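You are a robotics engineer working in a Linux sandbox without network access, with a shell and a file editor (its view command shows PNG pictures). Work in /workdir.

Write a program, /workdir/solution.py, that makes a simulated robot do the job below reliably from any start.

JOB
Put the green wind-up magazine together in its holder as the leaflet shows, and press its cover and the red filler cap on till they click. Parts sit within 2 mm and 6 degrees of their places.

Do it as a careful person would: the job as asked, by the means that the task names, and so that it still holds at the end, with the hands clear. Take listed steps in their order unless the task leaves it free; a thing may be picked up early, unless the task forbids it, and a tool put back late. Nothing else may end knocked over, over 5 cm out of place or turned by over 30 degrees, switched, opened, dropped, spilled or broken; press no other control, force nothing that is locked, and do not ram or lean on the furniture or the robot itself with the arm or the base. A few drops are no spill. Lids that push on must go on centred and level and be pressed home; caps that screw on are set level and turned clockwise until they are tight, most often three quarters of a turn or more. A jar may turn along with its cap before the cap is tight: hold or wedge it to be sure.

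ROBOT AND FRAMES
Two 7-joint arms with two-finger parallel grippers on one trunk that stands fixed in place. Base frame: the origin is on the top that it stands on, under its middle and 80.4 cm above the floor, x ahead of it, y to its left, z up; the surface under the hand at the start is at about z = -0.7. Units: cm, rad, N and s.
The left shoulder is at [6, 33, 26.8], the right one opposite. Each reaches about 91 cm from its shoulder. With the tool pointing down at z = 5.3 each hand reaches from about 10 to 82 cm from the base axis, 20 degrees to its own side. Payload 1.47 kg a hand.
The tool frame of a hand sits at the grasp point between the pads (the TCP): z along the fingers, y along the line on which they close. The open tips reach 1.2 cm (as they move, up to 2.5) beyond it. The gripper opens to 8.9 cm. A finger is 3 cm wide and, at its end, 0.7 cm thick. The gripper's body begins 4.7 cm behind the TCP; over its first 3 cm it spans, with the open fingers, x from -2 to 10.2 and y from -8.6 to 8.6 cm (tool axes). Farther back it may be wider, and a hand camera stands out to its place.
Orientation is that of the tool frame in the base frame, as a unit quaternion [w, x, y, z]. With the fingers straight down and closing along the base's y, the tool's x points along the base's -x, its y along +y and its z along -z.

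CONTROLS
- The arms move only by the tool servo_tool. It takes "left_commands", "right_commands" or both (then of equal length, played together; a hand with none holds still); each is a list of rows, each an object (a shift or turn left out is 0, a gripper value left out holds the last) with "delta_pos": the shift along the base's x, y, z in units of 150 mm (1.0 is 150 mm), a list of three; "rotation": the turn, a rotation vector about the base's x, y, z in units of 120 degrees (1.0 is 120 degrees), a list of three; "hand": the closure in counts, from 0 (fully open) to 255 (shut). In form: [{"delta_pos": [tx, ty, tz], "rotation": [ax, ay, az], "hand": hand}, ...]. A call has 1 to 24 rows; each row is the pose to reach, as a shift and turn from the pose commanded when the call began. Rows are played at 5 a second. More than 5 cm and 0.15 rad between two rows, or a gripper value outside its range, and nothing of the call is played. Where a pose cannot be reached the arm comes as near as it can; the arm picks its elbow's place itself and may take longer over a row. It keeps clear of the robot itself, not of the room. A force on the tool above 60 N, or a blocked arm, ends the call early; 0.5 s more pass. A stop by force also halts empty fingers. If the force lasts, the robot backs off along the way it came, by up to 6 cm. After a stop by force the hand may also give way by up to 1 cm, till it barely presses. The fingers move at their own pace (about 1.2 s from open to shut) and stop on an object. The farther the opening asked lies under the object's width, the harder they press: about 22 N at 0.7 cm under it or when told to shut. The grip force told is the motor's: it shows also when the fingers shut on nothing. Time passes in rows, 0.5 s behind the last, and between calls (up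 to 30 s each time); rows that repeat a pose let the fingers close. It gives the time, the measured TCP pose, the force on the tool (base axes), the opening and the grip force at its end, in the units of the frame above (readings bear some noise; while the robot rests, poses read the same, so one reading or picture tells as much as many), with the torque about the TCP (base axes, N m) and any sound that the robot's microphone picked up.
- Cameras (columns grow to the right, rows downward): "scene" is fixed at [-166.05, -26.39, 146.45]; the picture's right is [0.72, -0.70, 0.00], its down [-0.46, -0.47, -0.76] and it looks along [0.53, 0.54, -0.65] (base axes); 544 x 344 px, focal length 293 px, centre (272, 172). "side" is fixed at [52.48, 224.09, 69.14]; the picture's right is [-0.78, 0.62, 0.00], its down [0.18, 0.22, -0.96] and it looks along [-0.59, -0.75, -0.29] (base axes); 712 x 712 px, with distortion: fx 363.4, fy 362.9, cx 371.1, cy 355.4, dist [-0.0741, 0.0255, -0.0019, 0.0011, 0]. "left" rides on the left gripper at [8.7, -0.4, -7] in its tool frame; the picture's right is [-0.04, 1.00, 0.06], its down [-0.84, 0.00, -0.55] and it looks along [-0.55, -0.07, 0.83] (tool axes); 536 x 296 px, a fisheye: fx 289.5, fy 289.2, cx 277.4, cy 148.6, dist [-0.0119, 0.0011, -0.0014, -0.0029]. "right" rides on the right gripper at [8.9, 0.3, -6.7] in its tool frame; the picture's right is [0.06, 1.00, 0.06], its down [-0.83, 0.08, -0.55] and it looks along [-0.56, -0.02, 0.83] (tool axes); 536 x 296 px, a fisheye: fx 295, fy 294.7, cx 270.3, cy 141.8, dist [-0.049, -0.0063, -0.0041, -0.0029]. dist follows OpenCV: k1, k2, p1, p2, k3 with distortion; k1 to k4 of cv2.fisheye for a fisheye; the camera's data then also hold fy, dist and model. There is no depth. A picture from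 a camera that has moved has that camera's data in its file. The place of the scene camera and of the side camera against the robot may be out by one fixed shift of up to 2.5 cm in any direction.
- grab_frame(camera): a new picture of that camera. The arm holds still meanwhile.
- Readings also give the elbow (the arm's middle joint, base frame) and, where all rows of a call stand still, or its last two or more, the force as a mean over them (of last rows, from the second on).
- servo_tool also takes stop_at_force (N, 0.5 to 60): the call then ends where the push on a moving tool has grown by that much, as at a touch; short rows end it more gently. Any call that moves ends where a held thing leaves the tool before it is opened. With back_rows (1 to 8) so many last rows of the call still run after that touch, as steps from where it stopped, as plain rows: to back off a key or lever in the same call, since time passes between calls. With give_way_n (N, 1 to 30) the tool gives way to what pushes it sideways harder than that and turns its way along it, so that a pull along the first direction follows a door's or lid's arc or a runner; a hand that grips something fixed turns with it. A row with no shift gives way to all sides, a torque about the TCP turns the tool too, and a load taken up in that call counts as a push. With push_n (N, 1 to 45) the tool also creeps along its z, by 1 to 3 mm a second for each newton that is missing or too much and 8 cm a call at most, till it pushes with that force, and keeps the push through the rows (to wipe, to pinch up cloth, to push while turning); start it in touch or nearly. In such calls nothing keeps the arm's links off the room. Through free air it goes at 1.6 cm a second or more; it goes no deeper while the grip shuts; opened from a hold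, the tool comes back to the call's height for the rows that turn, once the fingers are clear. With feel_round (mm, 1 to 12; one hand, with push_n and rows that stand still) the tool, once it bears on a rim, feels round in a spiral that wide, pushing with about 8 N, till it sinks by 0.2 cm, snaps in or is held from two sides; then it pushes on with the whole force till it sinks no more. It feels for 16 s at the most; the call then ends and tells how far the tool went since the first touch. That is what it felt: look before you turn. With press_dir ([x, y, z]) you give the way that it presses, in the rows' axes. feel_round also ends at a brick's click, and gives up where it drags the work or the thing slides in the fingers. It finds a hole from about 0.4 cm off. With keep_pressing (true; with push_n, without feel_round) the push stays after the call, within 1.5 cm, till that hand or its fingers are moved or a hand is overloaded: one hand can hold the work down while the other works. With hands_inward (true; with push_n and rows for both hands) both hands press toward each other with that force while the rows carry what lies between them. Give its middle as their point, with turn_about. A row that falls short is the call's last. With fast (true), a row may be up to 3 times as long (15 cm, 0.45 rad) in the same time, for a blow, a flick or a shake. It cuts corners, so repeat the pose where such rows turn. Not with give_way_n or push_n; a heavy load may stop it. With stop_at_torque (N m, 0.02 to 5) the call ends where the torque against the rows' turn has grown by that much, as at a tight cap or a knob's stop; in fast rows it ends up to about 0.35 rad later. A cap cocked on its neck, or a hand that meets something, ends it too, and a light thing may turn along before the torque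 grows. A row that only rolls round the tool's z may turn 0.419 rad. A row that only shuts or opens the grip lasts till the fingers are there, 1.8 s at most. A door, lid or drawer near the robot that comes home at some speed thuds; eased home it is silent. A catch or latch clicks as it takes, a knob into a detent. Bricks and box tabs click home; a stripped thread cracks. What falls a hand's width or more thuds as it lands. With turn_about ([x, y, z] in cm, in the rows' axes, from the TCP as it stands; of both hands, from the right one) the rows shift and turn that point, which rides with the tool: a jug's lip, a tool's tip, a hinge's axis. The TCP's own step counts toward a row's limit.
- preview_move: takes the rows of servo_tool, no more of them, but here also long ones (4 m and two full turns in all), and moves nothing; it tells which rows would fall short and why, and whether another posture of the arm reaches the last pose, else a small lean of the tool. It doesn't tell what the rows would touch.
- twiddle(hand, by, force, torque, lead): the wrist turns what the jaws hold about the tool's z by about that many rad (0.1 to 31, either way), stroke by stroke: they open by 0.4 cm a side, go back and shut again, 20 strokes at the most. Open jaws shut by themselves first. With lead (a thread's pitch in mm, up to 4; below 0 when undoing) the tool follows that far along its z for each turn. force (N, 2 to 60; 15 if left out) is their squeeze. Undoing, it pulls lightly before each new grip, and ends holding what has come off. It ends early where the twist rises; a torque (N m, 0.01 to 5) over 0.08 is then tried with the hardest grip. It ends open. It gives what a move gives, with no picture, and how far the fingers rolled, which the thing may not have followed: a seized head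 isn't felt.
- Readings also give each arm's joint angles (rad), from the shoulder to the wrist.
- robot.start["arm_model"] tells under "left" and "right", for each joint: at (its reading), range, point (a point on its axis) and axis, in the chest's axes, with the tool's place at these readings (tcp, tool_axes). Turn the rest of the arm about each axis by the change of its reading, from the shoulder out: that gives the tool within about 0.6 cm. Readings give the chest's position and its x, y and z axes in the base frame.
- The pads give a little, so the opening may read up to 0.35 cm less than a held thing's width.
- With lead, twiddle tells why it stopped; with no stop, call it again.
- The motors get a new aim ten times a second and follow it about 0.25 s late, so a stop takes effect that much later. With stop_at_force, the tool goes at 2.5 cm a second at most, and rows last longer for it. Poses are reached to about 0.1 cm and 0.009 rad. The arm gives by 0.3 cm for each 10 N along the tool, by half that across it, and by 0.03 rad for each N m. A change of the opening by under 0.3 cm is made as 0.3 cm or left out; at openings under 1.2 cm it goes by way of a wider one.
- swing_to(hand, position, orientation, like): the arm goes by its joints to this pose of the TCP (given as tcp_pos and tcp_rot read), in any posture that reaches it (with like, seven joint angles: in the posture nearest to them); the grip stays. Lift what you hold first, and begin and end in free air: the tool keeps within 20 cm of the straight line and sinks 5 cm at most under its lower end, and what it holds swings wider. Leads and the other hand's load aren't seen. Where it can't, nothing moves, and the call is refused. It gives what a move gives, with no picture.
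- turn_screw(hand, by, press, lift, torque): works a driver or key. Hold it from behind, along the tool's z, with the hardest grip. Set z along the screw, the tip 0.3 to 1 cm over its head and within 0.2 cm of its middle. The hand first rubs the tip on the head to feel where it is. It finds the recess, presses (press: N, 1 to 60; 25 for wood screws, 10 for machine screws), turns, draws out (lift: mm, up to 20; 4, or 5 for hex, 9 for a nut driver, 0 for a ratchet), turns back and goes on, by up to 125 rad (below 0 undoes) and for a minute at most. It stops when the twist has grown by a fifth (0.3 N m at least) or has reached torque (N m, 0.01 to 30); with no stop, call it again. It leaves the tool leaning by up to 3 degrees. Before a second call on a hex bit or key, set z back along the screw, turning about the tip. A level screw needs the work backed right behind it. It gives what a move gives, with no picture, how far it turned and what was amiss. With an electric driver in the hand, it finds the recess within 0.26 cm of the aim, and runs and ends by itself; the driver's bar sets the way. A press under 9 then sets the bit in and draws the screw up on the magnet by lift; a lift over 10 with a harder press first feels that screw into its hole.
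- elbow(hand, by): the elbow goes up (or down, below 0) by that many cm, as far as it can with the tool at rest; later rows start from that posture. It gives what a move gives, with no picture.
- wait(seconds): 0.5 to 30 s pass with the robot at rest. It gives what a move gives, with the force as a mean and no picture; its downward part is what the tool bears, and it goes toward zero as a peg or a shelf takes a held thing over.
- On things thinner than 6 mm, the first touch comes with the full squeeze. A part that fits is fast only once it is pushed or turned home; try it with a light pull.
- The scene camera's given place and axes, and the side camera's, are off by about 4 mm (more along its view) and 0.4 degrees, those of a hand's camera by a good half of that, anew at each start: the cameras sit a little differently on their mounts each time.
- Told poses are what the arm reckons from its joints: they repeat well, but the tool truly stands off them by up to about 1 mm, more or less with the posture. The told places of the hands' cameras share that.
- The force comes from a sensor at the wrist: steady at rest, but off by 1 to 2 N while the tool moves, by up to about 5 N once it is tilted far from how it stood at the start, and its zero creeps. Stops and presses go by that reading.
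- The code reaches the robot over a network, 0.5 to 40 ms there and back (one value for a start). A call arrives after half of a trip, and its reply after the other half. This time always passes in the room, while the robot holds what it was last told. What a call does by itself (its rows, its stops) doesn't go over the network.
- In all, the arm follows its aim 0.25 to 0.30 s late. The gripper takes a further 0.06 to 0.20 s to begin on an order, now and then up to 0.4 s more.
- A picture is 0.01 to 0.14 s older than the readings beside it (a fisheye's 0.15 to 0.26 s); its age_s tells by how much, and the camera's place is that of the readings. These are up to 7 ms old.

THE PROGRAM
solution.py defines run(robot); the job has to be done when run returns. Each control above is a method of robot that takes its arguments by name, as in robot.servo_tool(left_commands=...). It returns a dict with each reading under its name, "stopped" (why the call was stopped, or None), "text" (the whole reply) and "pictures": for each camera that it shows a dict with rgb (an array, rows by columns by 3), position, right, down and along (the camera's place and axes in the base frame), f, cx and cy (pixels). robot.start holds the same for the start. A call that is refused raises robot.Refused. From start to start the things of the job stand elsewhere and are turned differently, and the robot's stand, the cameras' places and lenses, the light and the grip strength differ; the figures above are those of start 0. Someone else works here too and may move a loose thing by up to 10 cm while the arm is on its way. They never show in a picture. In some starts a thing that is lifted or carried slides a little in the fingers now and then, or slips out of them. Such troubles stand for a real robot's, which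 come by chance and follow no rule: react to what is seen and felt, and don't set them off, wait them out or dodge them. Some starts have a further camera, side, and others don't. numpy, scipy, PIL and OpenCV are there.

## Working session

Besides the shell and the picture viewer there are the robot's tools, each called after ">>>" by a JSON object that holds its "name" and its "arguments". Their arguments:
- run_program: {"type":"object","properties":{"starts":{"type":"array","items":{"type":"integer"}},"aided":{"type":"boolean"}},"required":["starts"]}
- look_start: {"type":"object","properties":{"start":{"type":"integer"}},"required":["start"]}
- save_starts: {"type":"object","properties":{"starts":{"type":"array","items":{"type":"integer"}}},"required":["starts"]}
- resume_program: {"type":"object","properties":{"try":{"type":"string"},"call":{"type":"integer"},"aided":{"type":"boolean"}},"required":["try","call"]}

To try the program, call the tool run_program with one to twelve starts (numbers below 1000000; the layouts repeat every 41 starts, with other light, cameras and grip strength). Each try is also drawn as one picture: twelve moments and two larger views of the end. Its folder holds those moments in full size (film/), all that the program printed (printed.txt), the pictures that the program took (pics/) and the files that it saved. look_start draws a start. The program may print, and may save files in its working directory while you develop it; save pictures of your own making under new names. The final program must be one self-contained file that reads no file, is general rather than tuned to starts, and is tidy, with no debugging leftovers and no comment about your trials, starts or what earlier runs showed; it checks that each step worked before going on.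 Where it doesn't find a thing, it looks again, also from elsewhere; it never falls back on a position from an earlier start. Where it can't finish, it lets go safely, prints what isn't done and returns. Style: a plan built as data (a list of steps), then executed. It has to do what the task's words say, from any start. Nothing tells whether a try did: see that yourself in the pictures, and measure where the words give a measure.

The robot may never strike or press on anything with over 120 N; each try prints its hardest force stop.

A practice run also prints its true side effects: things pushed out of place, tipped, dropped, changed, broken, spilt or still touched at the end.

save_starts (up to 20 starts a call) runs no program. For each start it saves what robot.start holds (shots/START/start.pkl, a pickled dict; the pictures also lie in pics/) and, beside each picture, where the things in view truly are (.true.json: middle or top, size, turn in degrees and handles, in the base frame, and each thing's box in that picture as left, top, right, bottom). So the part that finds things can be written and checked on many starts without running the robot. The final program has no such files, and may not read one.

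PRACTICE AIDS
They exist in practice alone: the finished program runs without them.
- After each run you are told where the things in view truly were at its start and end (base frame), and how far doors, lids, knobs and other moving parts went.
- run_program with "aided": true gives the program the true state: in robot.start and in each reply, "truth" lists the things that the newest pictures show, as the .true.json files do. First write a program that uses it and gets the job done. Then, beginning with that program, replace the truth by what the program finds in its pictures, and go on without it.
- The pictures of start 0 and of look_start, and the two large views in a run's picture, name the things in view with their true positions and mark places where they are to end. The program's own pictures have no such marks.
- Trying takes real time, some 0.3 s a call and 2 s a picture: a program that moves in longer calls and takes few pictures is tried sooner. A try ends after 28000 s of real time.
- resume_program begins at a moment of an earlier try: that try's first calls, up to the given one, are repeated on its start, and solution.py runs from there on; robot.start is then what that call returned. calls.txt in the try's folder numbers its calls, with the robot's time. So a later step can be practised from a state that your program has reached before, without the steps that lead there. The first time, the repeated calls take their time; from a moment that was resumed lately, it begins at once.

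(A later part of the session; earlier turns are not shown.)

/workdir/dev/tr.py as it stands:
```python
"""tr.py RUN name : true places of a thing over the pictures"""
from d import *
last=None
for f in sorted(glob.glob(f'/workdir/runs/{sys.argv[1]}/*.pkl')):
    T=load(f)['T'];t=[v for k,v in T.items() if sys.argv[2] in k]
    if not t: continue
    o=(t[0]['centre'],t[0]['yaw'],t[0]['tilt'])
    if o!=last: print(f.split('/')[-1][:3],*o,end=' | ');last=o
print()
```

>>> {"name": "run_program", "arguments": {"starts": [217,230,192,200,202,203,204,223], "aided": true}}

```text
start 217: the program ran to its end; ended at 963 s after 570 calls; force stops 0; side effects: none; picture: runs/023_start217/film.png
truly, at the start (base frame, cm): winding wheel middle [38.2, 18.6, 0.5], turned 136.0 degrees; spring drum middle [39.6, 52.4, 0.5], turned -85.0 degrees; idler gear middle [14.8, 51.9, 0.5], turned -2.0 degrees; feed gear middle [46.3, 43.8, 0.5], turned -176.0 degrees; orange feed tube middle [24.5, 40.3, 0.5], turned 174.0 degrees; ballast weight middle [49.3, 53.2, 0.5], turned -168.0 degrees; green magazine cover middle [43.3, 6.0, 0.4], turned -73.0 degrees; red filler cap middle [31.1, 47.2, 0.4], turned 141.0 degrees; pen pot middle [63.7, 6.2, 4.7], turned -118.0 degrees; black clamp nut middle [10.1, 90.8, 0.7], turned -65.0 degrees; brass thumb nut middle [29.2, -13.4, 4.7], turned -95.0 degrees; wooden roof middle [27.2, 76.2, 1.8], turned -25.0 degrees; black clamp nut middle [6.9, 97.3, 0.7], turned -134.0 degrees; loader leaflet middle [64.0, -23.0, 12.8], turned -95.0 degrees; black crank middle [28.9, -21.1, 5.4], turned -95.0 degrees; grey loader cover middle [29.0, -19.9, 3.5], turned -95.0 degrees
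truly, at the end (base frame, cm): winding wheel middle [34.4, 40.9, 1.7], turned -137.0 degrees; spring drum middle [34.1, 37.3, 1.7], turned 92.0 degrees; idler gear middle [29.6, 32.4, 1.8], turned -132.0 degrees; feed gear middle [46.3, 43.8, 0.5], turned -176.0 degrees; orange feed tube middle [24.5, 40.3, 0.5], turned 174.0 degrees; ballast weight middle [49.3, 53.2, 0.5], turned -168.0 degrees; green magazine cover middle [43.3, 6.0, 0.4], turned -73.0 degrees; red filler cap middle [31.1, 47.2, 0.4], turned 141.0 degrees
Not done: seat the idler gear; seat the feed gear; seat the

start 230: the program ran to its end; ended at 996 s after 560 calls; force stops 0; side effects: none; picture: runs/023_start230/film.png
truly, at the start (base frame, cm): winding wheel middle [24.3, 22.0, 0.7], turned 180.0 degrees; spring drum middle [39.8, 17.5, 0.7], turned 28.0 degrees; idler gear middle [31.6, 35.8, 0.7], turned -11.0 degrees; feed gear middle [23.6, 26.4, 0.7], turned 84.0 degrees; orange feed tube middle [41.6, 13.1, 0.7], turned -171.0 degrees; ballast weight middle [11.3, 8.6, 0.8], turned -121.0 degrees; green magazine cover middle [40.9, -0.9, 0.6], turned -73.0 degrees; red filler cap middle [23.8, 1.9, 0.6], turned -159.0 degrees; magazine leaflet middle [60.1, 9.3, 12.8], turned -80.0 degrees; yellow pellet bottle middle [68.4, 43.0, 7.0], turned 19.0 degrees; green magazine shell middle [30.0, 9.7, 1.7], turned -87.0 degrees; wooden roof middle [11.9, 49.0, 2.1], turned -4.0 degrees
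truly, at the end (base frame, cm): winding wheel middle [28.5, 15.8, 2.7], turned 167.0 degrees; spring drum middle [29.8, 12.9, 1.9], turned 171.0 degrees; idler gear middle [31.6, 35.8, 0.7], turned -11.0 degrees; feed gear middle [23.6, 26.4, 0.7], turned 84.0 degrees; orange feed tube middle [41.6, 13.1, 0.7], turned -171.0 degrees; ballast weight middle [11.3, 8.6, 0.8], turned -121.0 degrees; green magazine cover middle [40.9, -0.9, 0.6], turned -73.0 degrees; red filler cap middle [23.8, 1.9, 0.6], turned -159.0 degrees
Not done: seat the winding wheel; seat the idler gear; seat

start 192: the program ran to its end; ended at 2350 s after 1325 calls; force stops 0; side effects: none; picture: runs/023_start192/film.png
truly, at the start (base frame, cm): winding wheel middle [15.7, 1.5, 0.5], turned 128.0 degrees; spring drum middle [20.7, 42.5, 0.5], turned -9.0 degrees; idler gear middle [12.1, 22.1, 0.5], turned -18.0 degrees; feed gear middle [31.9, 11.6, 0.5], turned 56.0 degrees; orange feed tube middle [26.2, -7.8, 0.5], turned -14.0 degrees; ballast weight middle [25.1, 36.3, 0.5], turned 89.0 degrees; green magazine cover middle [41.2, 7.1, 0.4], turned -90.0 degrees; red filler cap middle [19.9, 23.1, 0.3], turned 139.0 degrees; magazine leaflet middle [54.9, 13.8, 12.3], turned -87.0 degrees; green magazine shell middle [23.6, 9.7, 1.4], turned -86.0 degrees; brass thumb nut middle [26.1, -36.1, 4.6], turned -86.0 degrees
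truly, at the end (base frame, cm): orange feed tube middle [25.6, 4.1, 1.6], turned -86.0 degrees; ballast weight middle [23.1, 4.4, 1.6], turned -86.0 degrees; green magazine cover middle [23.6, 9.7, 2.2], turned -86.0 degrees; red filler cap middle [23.7, 4.7, 3.4], turned 158.0 degrees
The magazine is assembled.

start 200: the program ran to its end; ended at 1646 s after 923 calls; force stops 0; side effects: none; picture: runs/023_start200/film.png
truly, at the start (base frame, cm): winding wheel middle [35.0, -18.2, -0.1], turned -162.0 degrees; spring drum middle [54.0, 18.4, -0.1], turned 6.0 degrees; idler gear middle [46.1, 27.3, -0.1], turned -146.0 degrees; feed gear middle [21.3, 5.8, -0.1], turned -141.0 degrees; orange feed tube middle [13.6, 8.0, -0.1], turned -71.0 degrees; ballast weight middle [22.2, -0.4, -0.1], turned -67.0 degrees; green magazine cover middle [43.0, 9.8, -0.2], turned -95.0 degrees; red filler cap middle [48.1, -5.7, -0.2], turned 170.0 degrees; pen pot middle [31.0, 30.6, 4.3], turned 1.0 degrees; green magazine shell middle [31.4, 3.6, 0.9], turned -95.0 degrees; magazine leaflet middle [68.0, -2.6, 13.5], turned -96.0 degrees; wooden roof middle [21.1, 48.7, 1.1], turned -5.0 degrees
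truly, at the end (base frame, cm): winding wheel middle [32.0, 10.9, 1.2], turned -36.0 degrees; spring drum middle [31.7, 7.2, 1.2], turned -32.0 degrees; idler gear middle [30.3, 4.5, 1.2], turned -19.0 degrees; feed gear middle [31.3, 2.2, 1.2], turned -124.0 degrees; orange feed tube middle [32.7, -2.6, 1.2], turned -95.0 degrees; ballast weight middle [30.1, -1.9, 1.2], turned -95.0 degrees; green magazine cover middle [31.4, 3.6, 1.8], turned -95.0 degrees; red filler cap middle [30.8, -1.6, 3.0], turned -120.0 degrees
The magazine is assembled.

start 202: the program ran to its end; ended at 1068 s after 606 calls; force stops 0; side effects: none; picture: runs/023_start202/film.png
truly, at the start (base frame, cm): winding wheel middle [45.3, 3.5, 0.6], turned 144.0 degrees; spring drum middle [44.0, 17.4, 0.6], turned 35.0 degrees; idler gear middle [13.4, 0.4, 0.6], turned 121.0 degrees; feed gear middle [25.1, 15.5, 0.6], turned -124.0 degrees; orange feed tube middle [40.3, -10.5, 0.6], turned -76.0 degrees; ballast weight middle [34.4, -25.5, 0.6], turned 133.0 degrees; green magazine cover middle [36.5, 4.4, 0.5], turned -90.0 degrees; red filler cap middle [21.6, -9.9, 0.5], turned -84.0 degrees; yellow pellet bottle middle [33.9, 28.7, 6.8], turned -10.0 degrees; pen pot middle [48.0, 37.1, 4.8], turned -32.0 degrees; magazine leaflet middle [63.2, 3.9, 12.7], turned -87.0 degrees; green magazine shell middle [27.2, 1.9, 1.7], turned -87.0 degrees; brass thumb nut middle [29.7, -49.9, 5.3], turned -87.0 degrees
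truly, at the end (base frame, cm): winding wheel middle [45.3, 3.5, 0.6], turned 144.0 degrees; spring drum middle [17.2, 7.9, 0.6], turned 86.0 degrees; idler gear middle [13.4, 0.4, 0.6], turned 121.0 degrees; feed gear middle [25.1, 15.5, 0.6], turned -124.0 degrees; orange feed tube middle [40.3, -10.5, 0.6], turned -76.0 degrees; ballast weight middle [34.4, -25.5, 0.6], turned 133.0 degrees; green magazine cover middle [36.5, 4.4, 0.5], turned -90.0 degrees; red filler cap middle [21.6, -9.9, 0.5], turned -84.0 degrees
Not done: seat the spring drum; seat the winding wheel; seat

start 203: the program ran to its end; ended at 3754 s after 2037 calls; force stops 0; side effects: none; picture: runs/023_start203/film.png
truly, at the start (base frame, cm): winding wheel middle [30.8, -0.4, 0.2], turned -142.0 degrees; spring drum middle [31.6, 22.8, 0.2], turned 47.0 degrees; idler gear middle [23.6, 23.3, 0.2], turned 15.0 degrees; feed gear middle [36.3, 14.0, 0.2], turned -108.0 degrees; orange feed tube middle [30.0, -10.5, 0.2], turned -99.0 degrees; ballast weight middle [38.1, 31.9, 0.2], turned 50.0 degrees; green magazine cover middle [40.4, -0.6, 0.0], turned 82.0 degrees; red filler cap middle [16.0, 4.3, 0.0], turned 96.0 degrees; magazine leaflet middle [59.8, 8.7, 13.8], turned -90.0 degrees; green magazine shell middle [23.4, 8.6, 1.2], turned -90.0 degrees; brass thumb nut middle [23.1, -40.4, 4.6], turned -90.0 degrees; loader leaflet middle [60.0, -47.2, 13.8], turned -90.0 degrees
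truly, at the end (base frame, cm): winding wheel middle [23.3, 16.1, 1.4], turned 72.0 degrees; spring drum middle [23.4, 12.2, 1.4], turned 165.0 degrees; idler gear middle [22.2, 9.4, 1.4], turned -118.0 degrees; feed gear middle [23.3, 7.1, 1.4], turned 123.0 degrees; orange feed tube middle [8.9, 15.4, -0.2], turned 107.0 degrees; ballast weight middle [38.1, 31.9, 0.2], turned 50.0 degrees; green magazine cover middle [40.4, -0.6, 0.0], turned 82.0 degrees; red filler cap middle [16.0, 4.3, 0.0], turned 96.0 degrees
Not done: seat the orange feed tube; seat the ballast weight

start 204: the program ran to its end; ended at 795 s after 479 calls; force stops 0; side effects: none; picture: runs/023_start204/film.png
truly, at the start (base frame, cm): winding wheel middle [46.4, 12.7, 0.6], turned -153.0 degrees; spring drum middle [32.1, 20.0, 0.6], turned -13.0 degrees; idler gear middle [26.8, -18.2, 0.6], turned 95.0 degrees; feed gear middle [36.6, 3.1, 0.6], turned -81.0 degrees; orange feed tube middle [15.3, -12.1, 0.6], turned 59.0 degrees; ballast weight middle [16.6, 4.6, 0.6], turned -100.0 degrees; green magazine cover middle [22.6, 31.3, 0.4], turned 173.0 degrees; red filler cap middle [13.7, 16.6, 0.4], turned -115.0 degrees; yellow pellet bottle middle [44.2, -7.7, 6.9], turned 124.0 degrees; green magazine shell middle [28.5, -0.6, 1.5], turned -87.0 degrees; magazine leaflet middle [65.1, -0.4, 14.3], turned -88.0 degrees; pen pot middle [52.7, 38.1, 4.8], turned 59.0 degrees
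truly, at the end (base frame, cm): winding wheel middle [28.0, 7.0, 1.7], turned -69.0 degrees; spring drum middle [28.2, 3.2, 1.7], turned -9.0 degrees; idler gear middle [29.8, 5.5, 2.1], turned 126.0 degrees; feed gear middle [36.6, 3.1, 0.6], turned -81.0 degrees; orange feed tube middle [14.8, -14.4, 0.6], turned 49.0 degrees; ballast weight middle [16.6, 4.6, 0.6], turned -100.0 degrees; green magazine cover middle [22.6, 31.3, 0.4], turned 173.0 degrees; red filler cap middle [13.7, 16.6, 0.4], turned -115.0 degrees; green magazine shell middle [28.4, -0.5, 1.5], turned -87.0 degrees; yellow pellet bottle middle [44.2, -7.7, 6.9], turned 124.0 degrees
Not done: seat the idler gear; seat the feed gear; seat the

start 223: the program ran to its end; ended at 3324 s after 1747 calls; force stops 0; side effects: none; picture: runs/023_start223/film.png
truly, at the start (base frame, cm): winding wheel middle [33.0, -13.9, 0.0], turned -159.0 degrees; spring drum middle [37.8, -15.2, 0.0], turned -45.0 degrees; idler gear middle [14.1, 7.4, 0.0], turned -80.0 degrees; feed gear middle [37.6, 4.0, 0.0], turned 112.0 degrees; orange feed tube middle [46.5, 14.2, 0.0], turned 54.0 degrees; ballast weight middle [39.1, 38.3, 0.0], turned -144.0 degrees; green magazine cover middle [11.6, -9.8, -0.1], turned -68.0 degrees; red filler cap middle [9.8, 11.1, -0.1], turned -111.0 degrees; magazine leaflet middle [60.8, 9.7, 11.9], turned -85.0 degrees; green magazine shell middle [27.1, 7.3, 0.9], turned -84.0 degrees; brass thumb nut middle [31.3, -36.4, 4.1], turned -84.0 degrees; pen pot middle [49.2, 57.3, 4.2], turned 132.0 degrees; black crank middle [32.5, -43.9, 4.7], turned -84.0 degrees; grey loader cover middle [32.4, -42.7, 3.0], turned -84.0 degrees; blue loader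 body middle [32.4, -43.3, 2.5], turned -84.0 degrees
truly, at the end (base frame, cm): winding wheel middle [26.5, 14.2, 1.2], turned -109.0 degrees; spring drum middle [26.8, 10.6, 1.2], turned -41.0 degrees; idler gear middle [26.0, 7.9, 1.2], turned 52.0 degrees; feed gear middle [27.3, 6.0, 1.2], turned -43.0 degrees; orange feed tube middle [16.1, 14.3, -0.3], turned -161.0 degrees; ballast weight middle [39.1, 38.3, 0.0], turned -144.0 degrees; green magazine cover middle [11.5, -9.8, -0.1], turned -68.0 degrees; red filler cap middle [9.8, 11.1, -0.1], turned -111.0 degrees
Not done: seat the orange feed tube; seat the ballast weight
```

```bash
cd /workdir; dev/dr 023_start217 "seat the idler" "" 1000; dev/dr 023_start230 "seat the wind" "" 1100; dev/dr 023_start202 "" "" 1800; dev/dr 023_start204 "seat the idler" "" 900
```

```text
== idler gear #319|mv left F 3.0 p0.25 |mv left T 3.2 p0.00 |DROP idler gear holder|! the is not in the fingers.|bl 5v 0.61 d1 tilt 38 z 0.8 -0.08,-0.03,-0.08 TILT 37|mv left F -0.1 p0.01 RIGHTING|! the fingers could not close on the idler gear.|bl 5v 0.64 d0 tilt 36 z 0.8 -0.06,-0.01,-0.07 TILT 37|mv right F -0.1 p-0.01 RIGHTING|! the fingers could not close on the idler gear.|bl 5v 0.56 d0 tilt 35 z 1.0 -0.04,-0.06,-0.23 TILT 37|mv left F -0.0 p-0.39 RIGHTING|! the fingers could not close on the idler gear.|bl 5v 0.65 d0 tilt 36 z 0.9 -0.06,-0.02,-0.09 TILT 37|mv right F -0.1 p0.01 RIGHTING|! the fingers could not close on the idler gear.|bl 5v 0.57 d0 tilt 35 z 1.0 -0.02,-0.06,-0.24 TILT 37|! no hand has room to take the idler gear.|bl 5v 0.58 d0 tilt 35 z 1.0 -0.05,-0.06,-0.24 TILT 37|! no hand has room to take the idler gear.|bl 5v 0.54 d0 tilt 36 z 1.0 -0.04,-0.05,-0.23 TILT 37|! no hand has room to take the idler gear.|GAVE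 UP seat the idler gear|PRINT Not done: seat the idler g


== winding wheel #288|mv right T 3.2 p0.00 |DROP winding wheel holder|! the is not in the fingers.|bl 5v 0.51 d2 tilt 43 z 1.1 -0.02,-0.01,-0.08 TILT 43|mv left F 0.1 p0.72 RIGHTING|! the fingers could not close on the winding wheel.|bl 5v 0.61 d0 tilt 44 z 1.1 0.07,0.02,-0.05 TILT 43|mv left F -0.1 p-0.34 RIGHTING|! the fingers could not close on the winding wheel.|bl 5v 0.56 d0 tilt 43 z 1.1 0.02,-0.09,-0.06 TILT 43|mv left F 0.1 p-0.01 RIGHTING|! the fingers could not close on the winding wheel.|bl 5v 0.56 d0 tilt 44 z 1.1 -0.01,-0.06,-0.04 TILT 43|mv right F -0.0 p-0.01 RIGHTING|! the fingers could not close on the winding wheel.|bl 5v 0.48 d0 tilt 44 z 1.1 0.05,0.08,-0.05 TILT 43|mv right F -0.0 p0.39 RIGHTING|! the fingers could not close on the winding wheel.|bl 5v 0.50 d0 tilt 42 z 1.1 0.07,0.09,-0.05 TILT 43|mv right F -0.1 p-0.34 RIGHTING|! the fingers could not close on the winding wheel.|bl 5v 0.49 d0 tilt 43 z 1.1 -0.03,0.07,-0.07 TILT 43|mv right F -0.1 p-0.39 RIGHTING|! the fingers could not close on the winding wheel.|GAVE UP seat the winding wheel|PRINT Not done: sea


== spring drum #125|mv right T 2.4 p0.00 |! the is not in the fingers.|bl 5v 0.56 d0 tilt 0 z 0.0 -0.05,0.10,-0.08|mv right T 2.6 p0.00 |DROP spring drum holder|! the is not in the fingers.|bl 5v 0.58 d2 tilt 20 z 1.3 -0.04,-0.03,-0.03 TILT 19|mv right F 3.6 p0.08 |mv right T 3.5 p0.00 |! the did not go in.|PRINT Setting it down: something lies where the was to go.|PRINT Setting it down: the is not in the fingers.|bl 5v 0.60 d0 tilt 0 z 0.0 -0.04,0.04,-0.08|mv right T 3.5 p0.00 |! the did not go in.|mv right T 3.5 p0.00 |! the did not go in.|PRINT Setting it down: the is not in the fingers.|bl 5v 0.51 d10 tilt 39 z 1.5 -0.11,0.02,0.01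 TILT 39|bl 8v 0.50 d10 tilt 39 z 1.5 -0.06,0.01,-0.03 TILT 39|mv right F 2.3 p-0.01 RIGHTING|bl 5v 0.58 d0 tilt 0 z 0.0 -0.07,0.01,-0.06|mv right T 3.5 p0.00 |! the is not in the fingers.|bl 5v 0.55 d0 tilt 0 z 0.0 -0.06,0.05,-0.08|mv right T 3.5 p0.00 |! the did not go in.|mv right T 3.5 p0.00 |! the did not go in.|GAVE UP seat the spring drum|PRINT Not done: seat the spring drum; seat the winding wheel; seat the idler gear; seat the feed gear; seat the orange feed tube; seat the ballast weight; lay the cover on; press the cover till it clicks; set the filler cap in; press the filler cap till it clicks.|


== idler gear #230|mv right T 2.5 p0.00 |DROP idler gear holder|! the is not in the fingers.|bl 5v 0.52 d2 tilt 85 z 1.3 -0.15,-0.05,-0.11 TILT 84|mv right F 0.0 p-0.34 RIGHTING|! the fingers could not close on the idler gear.|bl 5v 0.50 d0 tilt 83 z 1.2 -0.03,0.01,-0.06 TILT 81|mv right F -0.2 p-0.61 RIGHTING|! the fingers could not close on the idler gear.|bl 5v 0.53 d0 tilt 76 z 1.1 -0.16,-0.02,-0.07 TILT 77|mv right F -0.2 p0.61 RIGHTING|! the fingers could not close on the idler gear.|bl 5v 0.50 d0 tilt 87 z 1.1 -0.11,0.12,0.03 TILT 76|mv right F -0.1 p0.72 RIGHTING|! the fingers could not close on the idler gear.|bl 5v 0.48 d0 tilt 77 z 1.2 -0.06,-0.01,-0.02 TILT 77|mv right F -0.3 p-0.01 RIGHTING|! the fingers could not close on the idler gear.|bl 5v 0.52 d0 tilt 77 z 1.1 -0.06,0.01,-0.08 TILT 76|mv right F -0.3 p0.39 RIGHTING|! the fingers could not close on the idler gear.|bl 5v
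```

```bash
cd /workdir && dev/dr 023_start203 "seat the orange" "" 1100; dev/dr 023_start223 "seat the orange" "" 1100
```

```text
== orange feed tube #505|mv right T 3.1 p0.00 |DROP orange feed tube bench|! the is not in the fingers.|bl 2v 0.61 d13 tilt 18 z 1.3 -6.99,11.23,-2.19 yaw -35 TILT 90|bl 5v 0.47 d2 tilt 90 z 0.0 -0.05,-0.08,-0.02 yaw 1 TILT 90|mv right F -0.4 p0.72 RIGHTING|bl 5v 0.58 d0 tilt 90 z -0.0 0.07,0.03,0.03 yaw -0 TILT 90|mv right F 1.1 p-0.34 RIGHTING|bl 5v 0.53 d3 tilt 90 z -0.0 0.04,0.10,0.02 yaw -0 TILT 90|mv right F 0.9 p-0.01 RIGHTING|bl 5v 0.59 d0 tilt 90 z -0.0 0.13,0.04,0.05 yaw -0 TILT 90|mv right F 2.0 p-0.01 RIGHTING|bl 5v 0.55 d0 tilt 90 z 0.0 0.08,0.03,0.01 yaw 1 TILT 90|mv right F 2.1 p-0.01 RIGHTING|! the orange feed tube could not be brought within reach of its seat.|bl 5v 0.46 d0 tilt 90 z 0.0 0.03,0.04,-0.03 yaw -1 TILT 90|mv right F 1.8 p-0.01 RIGHTING|bl 5v 0.47 d0 tilt 90 z 0.1 0.02,0.02,-0.05 yaw -0 TILT 90|mv right F 2.0 p-0.01 RIGHTING|bl 5v 0.44 d0 tilt 90 z 0.1 0.06,0.02,-0.06 yaw -0 TILT 90|mv right F 2.0 p-0.01 RIGHTING|bl 5v 0.46 d0 tilt 90 z 0.1 -0.01,-0.01,-0.05 yaw -0 TILT 90|mv right F 1.8 p-0.01 RIGHTING|bl 5v 0.46 d1 tilt 90 z 0.0 0.06,0.01,-0.03 yaw -0 T


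== orange feed tube #603|mv left F 2.7 p-0.48 |mv left T 3.0 p0.00 |DROP orange feed tube bench|! the is not in the fingers.|bl 2v 0.63 d3 tilt 90 z 0.0 0.01,-0.21,0.06 yaw -0 TILT 90|mv right F 2.5 p0.72 RIGHTING|! something lies where the was to go.|bl 5v 0.36 d1 tilt 90 z -0.0 -0.31,-0.72,0.01 yaw 180 TILT 90|mv right F -0.4 p0.81 RIGHTING|bl 5v 0.60 d1 tilt 180 z -0.0 0.03,-0.05,0.06 yaw -0 TILT 180|mv left F 1.5 p-0.61 RIGHTING|bl 5v 0.65 d0 tilt 90 z -0.0 0.05,-0.24,0.10 yaw 0 TILT 90|mv left F 2.5 p0.72 RIGHTING|bl 5v 0.56 d0 tilt 90 z 0.0 -0.00,-0.16,0.06 yaw 1 TILT 90|mv left F 2.5 p0.72 RIGHTING|bl 5v 0.48 d0 tilt 90 z -0.0 0.07,-0.08,0.09 yaw 0 TILT 90|mv left F 2.5 p0.72 RIGHTING|! the orange feed tube could not be brought within reach of its seat.|bl 5v 0.54 d0 tilt 90 z 0.0 0.02,-0.13,0.06 yaw -0 TILT 90|mv right F 2.5 p0.72 RIGHTING|bl 5v 0.44 d0 tilt 90 z -0.0 0.05,-0.08,0.05 yaw 0 TILT 90|mv right F 0.3 p0.72 RIGHTING|bl 5v 0.46 d0 tilt 90 z -0.0 0.02,-0.03,0.02 yaw -0 TILT 90|mv right F 2.5 p0.72 RIGHTING|bl 5v 0.43 d6 tilt 77 z 0.5 -6.42,0.49,-0.70 yaw 100 TILT 90|
```

```bash
cd /workdir && awk '/did not go in/{n++} n==1' runs/023_start202/log.txt > /tmp/l.txt; mkdir -p runs/tmp; cp /tmp/l.txt runs/tmp/log.txt; dev/sec tmp 'best_move' 'zzz' | grep -v "swing" | cut -c1-100 | head -48; cd dev; python tr.py 023_start202 shell | cut -c1-300
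```

```text
best_move drum right seat=True room 3.5 pitch 0.00 
 #296 servo r [18.03,8.11,10.77] F [0.1,0.0,0.2] w 4.95 0.0 
 #299 pic 052_drum
support sight_part drum 0.66 true -0.07,0.02,-0.04
 #300 servo r [17.04,7.92,6.15] F [0.2,0.0,0.3] w 4.95 0.0 
 #302 pic 053_drum
support sight_part drum 0.33 true -0.06,0.01,-0.05
 #303 servo r [17.04,7.97,5.22] F [0.1,0.1,0.4] w 4.95 0.1 
 #304 servo r [17.06,8.0,3.17] F [0.0,0.2,0.3] w 4.95 0.0 
lower pick -0.03 xy [0.099 0.011]
 #305 servo r [17.07,8.0,3.18] F [0.2,0.2,0.3] w 3.55 26.5 
 #307 pic 054_drum
measure_grip [-0.023 0.01 -0.025] w -0.04
 #308 servo r [17.05,7.97,7.53] F [-0.1,0.3,-0.2] w 3.55 26.4 
 #311 pic 055_drum
 inhand true -0.00,0.08,0.01
sight_holder [ 0.004 -0.055 -0. 0.005]
 #312 servo r [27.19,5.49,7.51] F [0.1,0.0,-0.2] w 3.55 26.9 
 #313 servo r [27.2,5.53,6.55] F [0.0,0.4,0.7] w 3.55 26.6 FORCE
 #314 servo r [27.22,5.55,6.55] F [0.1,0.2,0.9] w 3.55 27.2 FORCE
lower insert 2.09 xy [0.121 0.003]
 #316 pic 056_drum
 inhand true -0.01,0.11,0.02 TILT 1
 #317 servo r [27.18,5.78,6.08] F [0.1,0.1,6.0] w 3.55 26.8 {'push_n': 10,'press_dir': [0,0,-1],'fee
 #318 servo r [27.13,5.56,6.06] F [0.0,0.1,1.0] w 3.55 27.2 
 #319 servo r [27.0,5.36,6.11] F [1.1,0.5,1.1] w 3.55 27.0 
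 #320 servo r [26.98,5.34,6.12] F [0.6,0.3,0.9] w 3.55 27.1 FORCE
lower insert 1.66 xy [-0.039 -0.202]
 #321 servo r [26.97,5.32,6.41] F [0.0,-0.1,-0.1] w 3.55 27.0 
 #322 servo r [27.04,5.41,6.41] F [-0.1,-0.2,0.1] w 3.55 27.4 
 #323 servo r [27.03,5.44,6.16] F [-0.1,0.0,0.5] w 3.55 27.3 FORCE
lower insert 1.70 xy [-0.074 -0.007]
 #324 servo r [27.04,5.46,6.47] F [0.1,0.1,-0.3] w 3.55 27.3 
 #325 servo r [27.27,5.55,6.47] F [-0.1,-0.1,0.0] w 3.55 27.2 
 #326 servo r [27.27,5.59,6.18] F [0.0,0.2,0.2] w 3.55 27.6 FORCE
lower insert 1.72 xy [0.091 0.039]
 #327 servo r [27.29,5.59,6.5] F [-0.2,0.3,0.1] w 3.55 27.2 
 #328 servo r [27.02,5.64,6.5] F [-0.3,0.0,-0.1] w 3.55 26.8 
 #329 servo r [27.02,5.66,6.2] F [0.1,-0.1,0.2] w 3.55 26.5 FORCE
lower insert 1.74 xy [-0.073 0.014]
 #330 servo r [27.03,5.69,6.51] F [0.0,-0.1,-0.1] w 3.55 27.1 
 #331 servo r [27.07,5.4,6.49] F [0.1,0.6,-0.2] w 3.55 26.7 
 #332 servo r [27.06,5.27,6.09] F [0.4,0.2,0.3] w 3.55 27.1 FORCE
lower insert 1.63 xy [ 0.001 -0.094]
 #333 servo r [27.1,5.34,6.38] F [-0.1,0.0,-0.3] w 3.55 27.4 
 #334 servo r [27.05,5.74,6.37] F [0.1,0.2,0.1] w 3.55 27.0 
 #335 servo r [27.09,5.81,6.24] F [-0.2,0.1,0.6] w 3.55 27.1 FORCE
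lower insert 1.78 xy [0.051 0.087]
001 [27.2, 1.9, 1.7] -87.0 0 | 015 [27.3, 1.8, 1.7] -87.0 0 | 041 [27.2, 2.3, 1.9] -86.0 1 | 047 [27.1, 2.6, 1.9] -87.0 1 | 057 [27.1, 3.0, 1.9] -87.0 1 | 062 [27.1, 3.1, 1.9] -87.0 1 | 063 [27.1, 2.8, 1.9] -87.0 1 | 073 [27.1, 2.9, 1.9] -87.0 1 | 
```

```bash
cd /workdir
awk '/===== seat the orange/{p=1} p&&/RIGHTING/{n++} n==4' runs/023_start223/log.txt > runs/tmp/log.txt; dev/sec tmp 'best_move' 'best_lie' | cut -c1-90 | head -32; cd dev; python tr.py 023_start223 tube | cut -c1-700
```

```text
best_move tube left seat=False room 2.5 pitch 0.72 RIGHTING
 #815 servo l [11.36,10.95,16.12] F [0.1,-0.9,-0.3] w 7.08 0.0 
 #816 swing l [15.37,9.6,13.49] F [0.2,-0.7,-0.6] w 7.08 0.1 
 #817 swing l [18.92,11.82,10.73] F [-0.1,-0.9,-0.6] w 7.08 0.0 
 #818 swing l [20.73,17.56,8.06] F [-0.1,-0.8,-0.5] w 7.08 0.1 
 #820 pic 141_tube
support sight_part tube 0.68 true 0.09,-0.19,0.12 yaw 1 TILT 90
 #821 servo l [17.48,14.65,3.87] F [-0.2,-0.3,-0.8] w 7.08 0.0 
 #823 pic 142_tube
support sight_part tube 0.80 true 0.08,-0.19,0.11 yaw 0 TILT 90
 #824 servo l [16.96,14.19,3.18] F [-0.2,-0.7,-0.9] w 7.08 0.1 
 #825 servo l [15.87,13.22,1.73] F [-0.3,-0.1,-0.7] w 7.08 0.0 
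lower pick -0.05 xy [0.002 0.014]
 #826 servo l [15.85,13.2,1.81] F [-0.3,-0.6,-1.0] w 5.72 27.0 
 #827 servo l [15.8,13.25,5.82] F [-0.1,-0.5,-0.9] w 5.72 27.7 
 #828 swing l [14.83,13.66,5.81] F [-0.4,-0.2,-1.0] w 5.72 27.0 
 #829 swing l [15.97,13.57,5.78] F [-0.8,0.0,-1.2] w 5.72 27.3 
 #830 servo l [15.98,13.54,1.82] F [-0.8,-0.6,-0.6] w 5.72 27.4 FORCE
lower put_down 0.00 xy [0.011 0.008]
 #831 servo l [15.98,13.55,1.81] F [-0.8,-0.6,-1.0] w 7.2 0.2 
 #832 servo l [15.96,13.54,5.76] F [-0.5,-0.4,-1.3] w 7.2 0.1 
 #833 swing l [20.07,14.75,18.4] F [-0.3,-0.3,-1.0] w 7.2 0.1 
 #834 servo l [20.07,14.75,18.39] F [-0.1,-0.4,-0.9] w 8.88 0.1 
 #836 pic 143_tube
find_part tube [0.26] true 0.05,-0.29,-0.22 yaw 177 TILT 90
 #837 swing l [17.96,9.78,26.41] F [-0.1,-1.1,-1.2] w 8.88 0.1 
 #839 pic 144_tube
find_part tube [0.44] true -0.07,-0.43,-0.22 yaw 177 TILT 90
 #840 swing l [25.35,8.27,21.3] F [0.6,-1.2,-0.5] w 8.88 0.0 
 #841 swing l [18.94,10.96,16.12] F [0.3,-0.9,-0.6] w 8.88 0.1 
 #843 pic 145_tube
 #844 swing l [19.74,15.86,16.15] F [0.2,-0.8,-0.6] w 8.88 0.0 
001 [46.5, 14.2, 0.0] 54.0 0 | 113 [40.4, 16.0, 0.0] -84.0 0 | 118 [15.8, 20.7, -0.3] -120.0 90 | 122 [15.9, 20.8, -0.3] -120.0 90 | 129 [16.7, 13.6, 0.0] -18.0 180 | 136 [15.6, 12.7, -0.3] -48.0 90 | 143 [15.5, 13.6, -0.3] -107.0 90 | 150 [16.6, 14.3, -0.3] 168.0 90 | 157 [15.5, 13.4, -0.3] -95.0 90 | 164 [16.5, 14.3, -0.3] -178.0 90 | 171 [15.6, 13.2, -0.3] -82.0 90 | 178 [16.2, 14.4, -0.3] -165.0 90 | 188 [15.5, 13.0, -0.3] -70.0 90 | 195 [15.9, 14.2, -0.3] -153.0 90 | 202 [15.7, 12.7, -0.3] -57.0 90 | 212 [15.8, 14.1, -0.3] -141.0 90 | 219 [15.8, 12.6, -0.3] -45.0 90 | 231 [15.4, 13.5, -0.3] -104.0 90 | 238 [16.6, 14.3, -0.3] 173.0 90 | 245 [15.5, 13.3, -0.3] -90.0 90 | 252 [16.3, 14.3, 
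```

```bash
cd /workdir && ls src dev | head -100 && wc src/* && cat dev/build.sh
```

```text
dev:
a.png
b.png
base0.py
base1.py
build.sh
c.png
c39.pkl
c39b.pkl
cam0.py
cands.p
cases.p
cases.py
chk.p
d.py
dr
ev
fake.py
fit0.py
h_collect.py
h_drop.py
h_exp.py
h_log.py
h_oracle.py
h_oracle2.py
h_oracle3.py
h_swing.py
h_truth.py
lay0.png
lay1.png
lay2.png
layouts.py
lg
loc.p
mont.py
pairs.p
rep.py
sec
show.py
sol.py
src_016
src_020
src_old
sub.py
t1.py
t10.py
t11.py
t12.py
t13.py
t14.py
t15.py
t16.py
t17.py
t18.py
t19.py
t2.py
t20.py
t21.py
t22.py
t23.py
t24.py
t25.py
t26.py
t27.py
t28.py
t29.py
t3.py
t30.py
t31.py
t32.py
t33.py
t34.py
t35.py
t36.py
t37.py
t38.py
t39.py
t4.py
t40.py
t41.py
t42.p
t42.py
t42a.p
t43.py
t44.py
t45.py
t46.py
t47.py
t5.py
t6.py
t7.py
t8.py
t9.py
tr.py

src:
a_head.py
b_solids.py
c_shapes.py
   81   294  2433 src/a_head.py
   75   506  3825 src/b_solids.py
  139   787  6274 src/c_shapes.py
  172  1068  9016 src/d_fit.py
  211  1200 10818 src/e_arm.py
  109   652  5693 src/f_space.py
  258  1762 14663 src/g_find.py
  337  2118 18634 src/h_bench.py
  492  2579 23671 src/i_job.py
 1874 10966 95027 total
#!/bin/bash
# usage: dev/build.sh [dev hook files...]
cd /workdir
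python - "$@" <<'P'
import sys,glob
parts=[open(f).read().rstrip()+'\n' for f in sorted(glob.glob('src/*.py'))+sys.argv[1:]]
open('solution.py','w').write('\n\n'.join(parts))
open('dev/sol.py','w').write('\n\n'.join(parts[:len(glob.glob('src/*.py'))]))
P
python -m py_compile solution.py && wc -l solution.py
```

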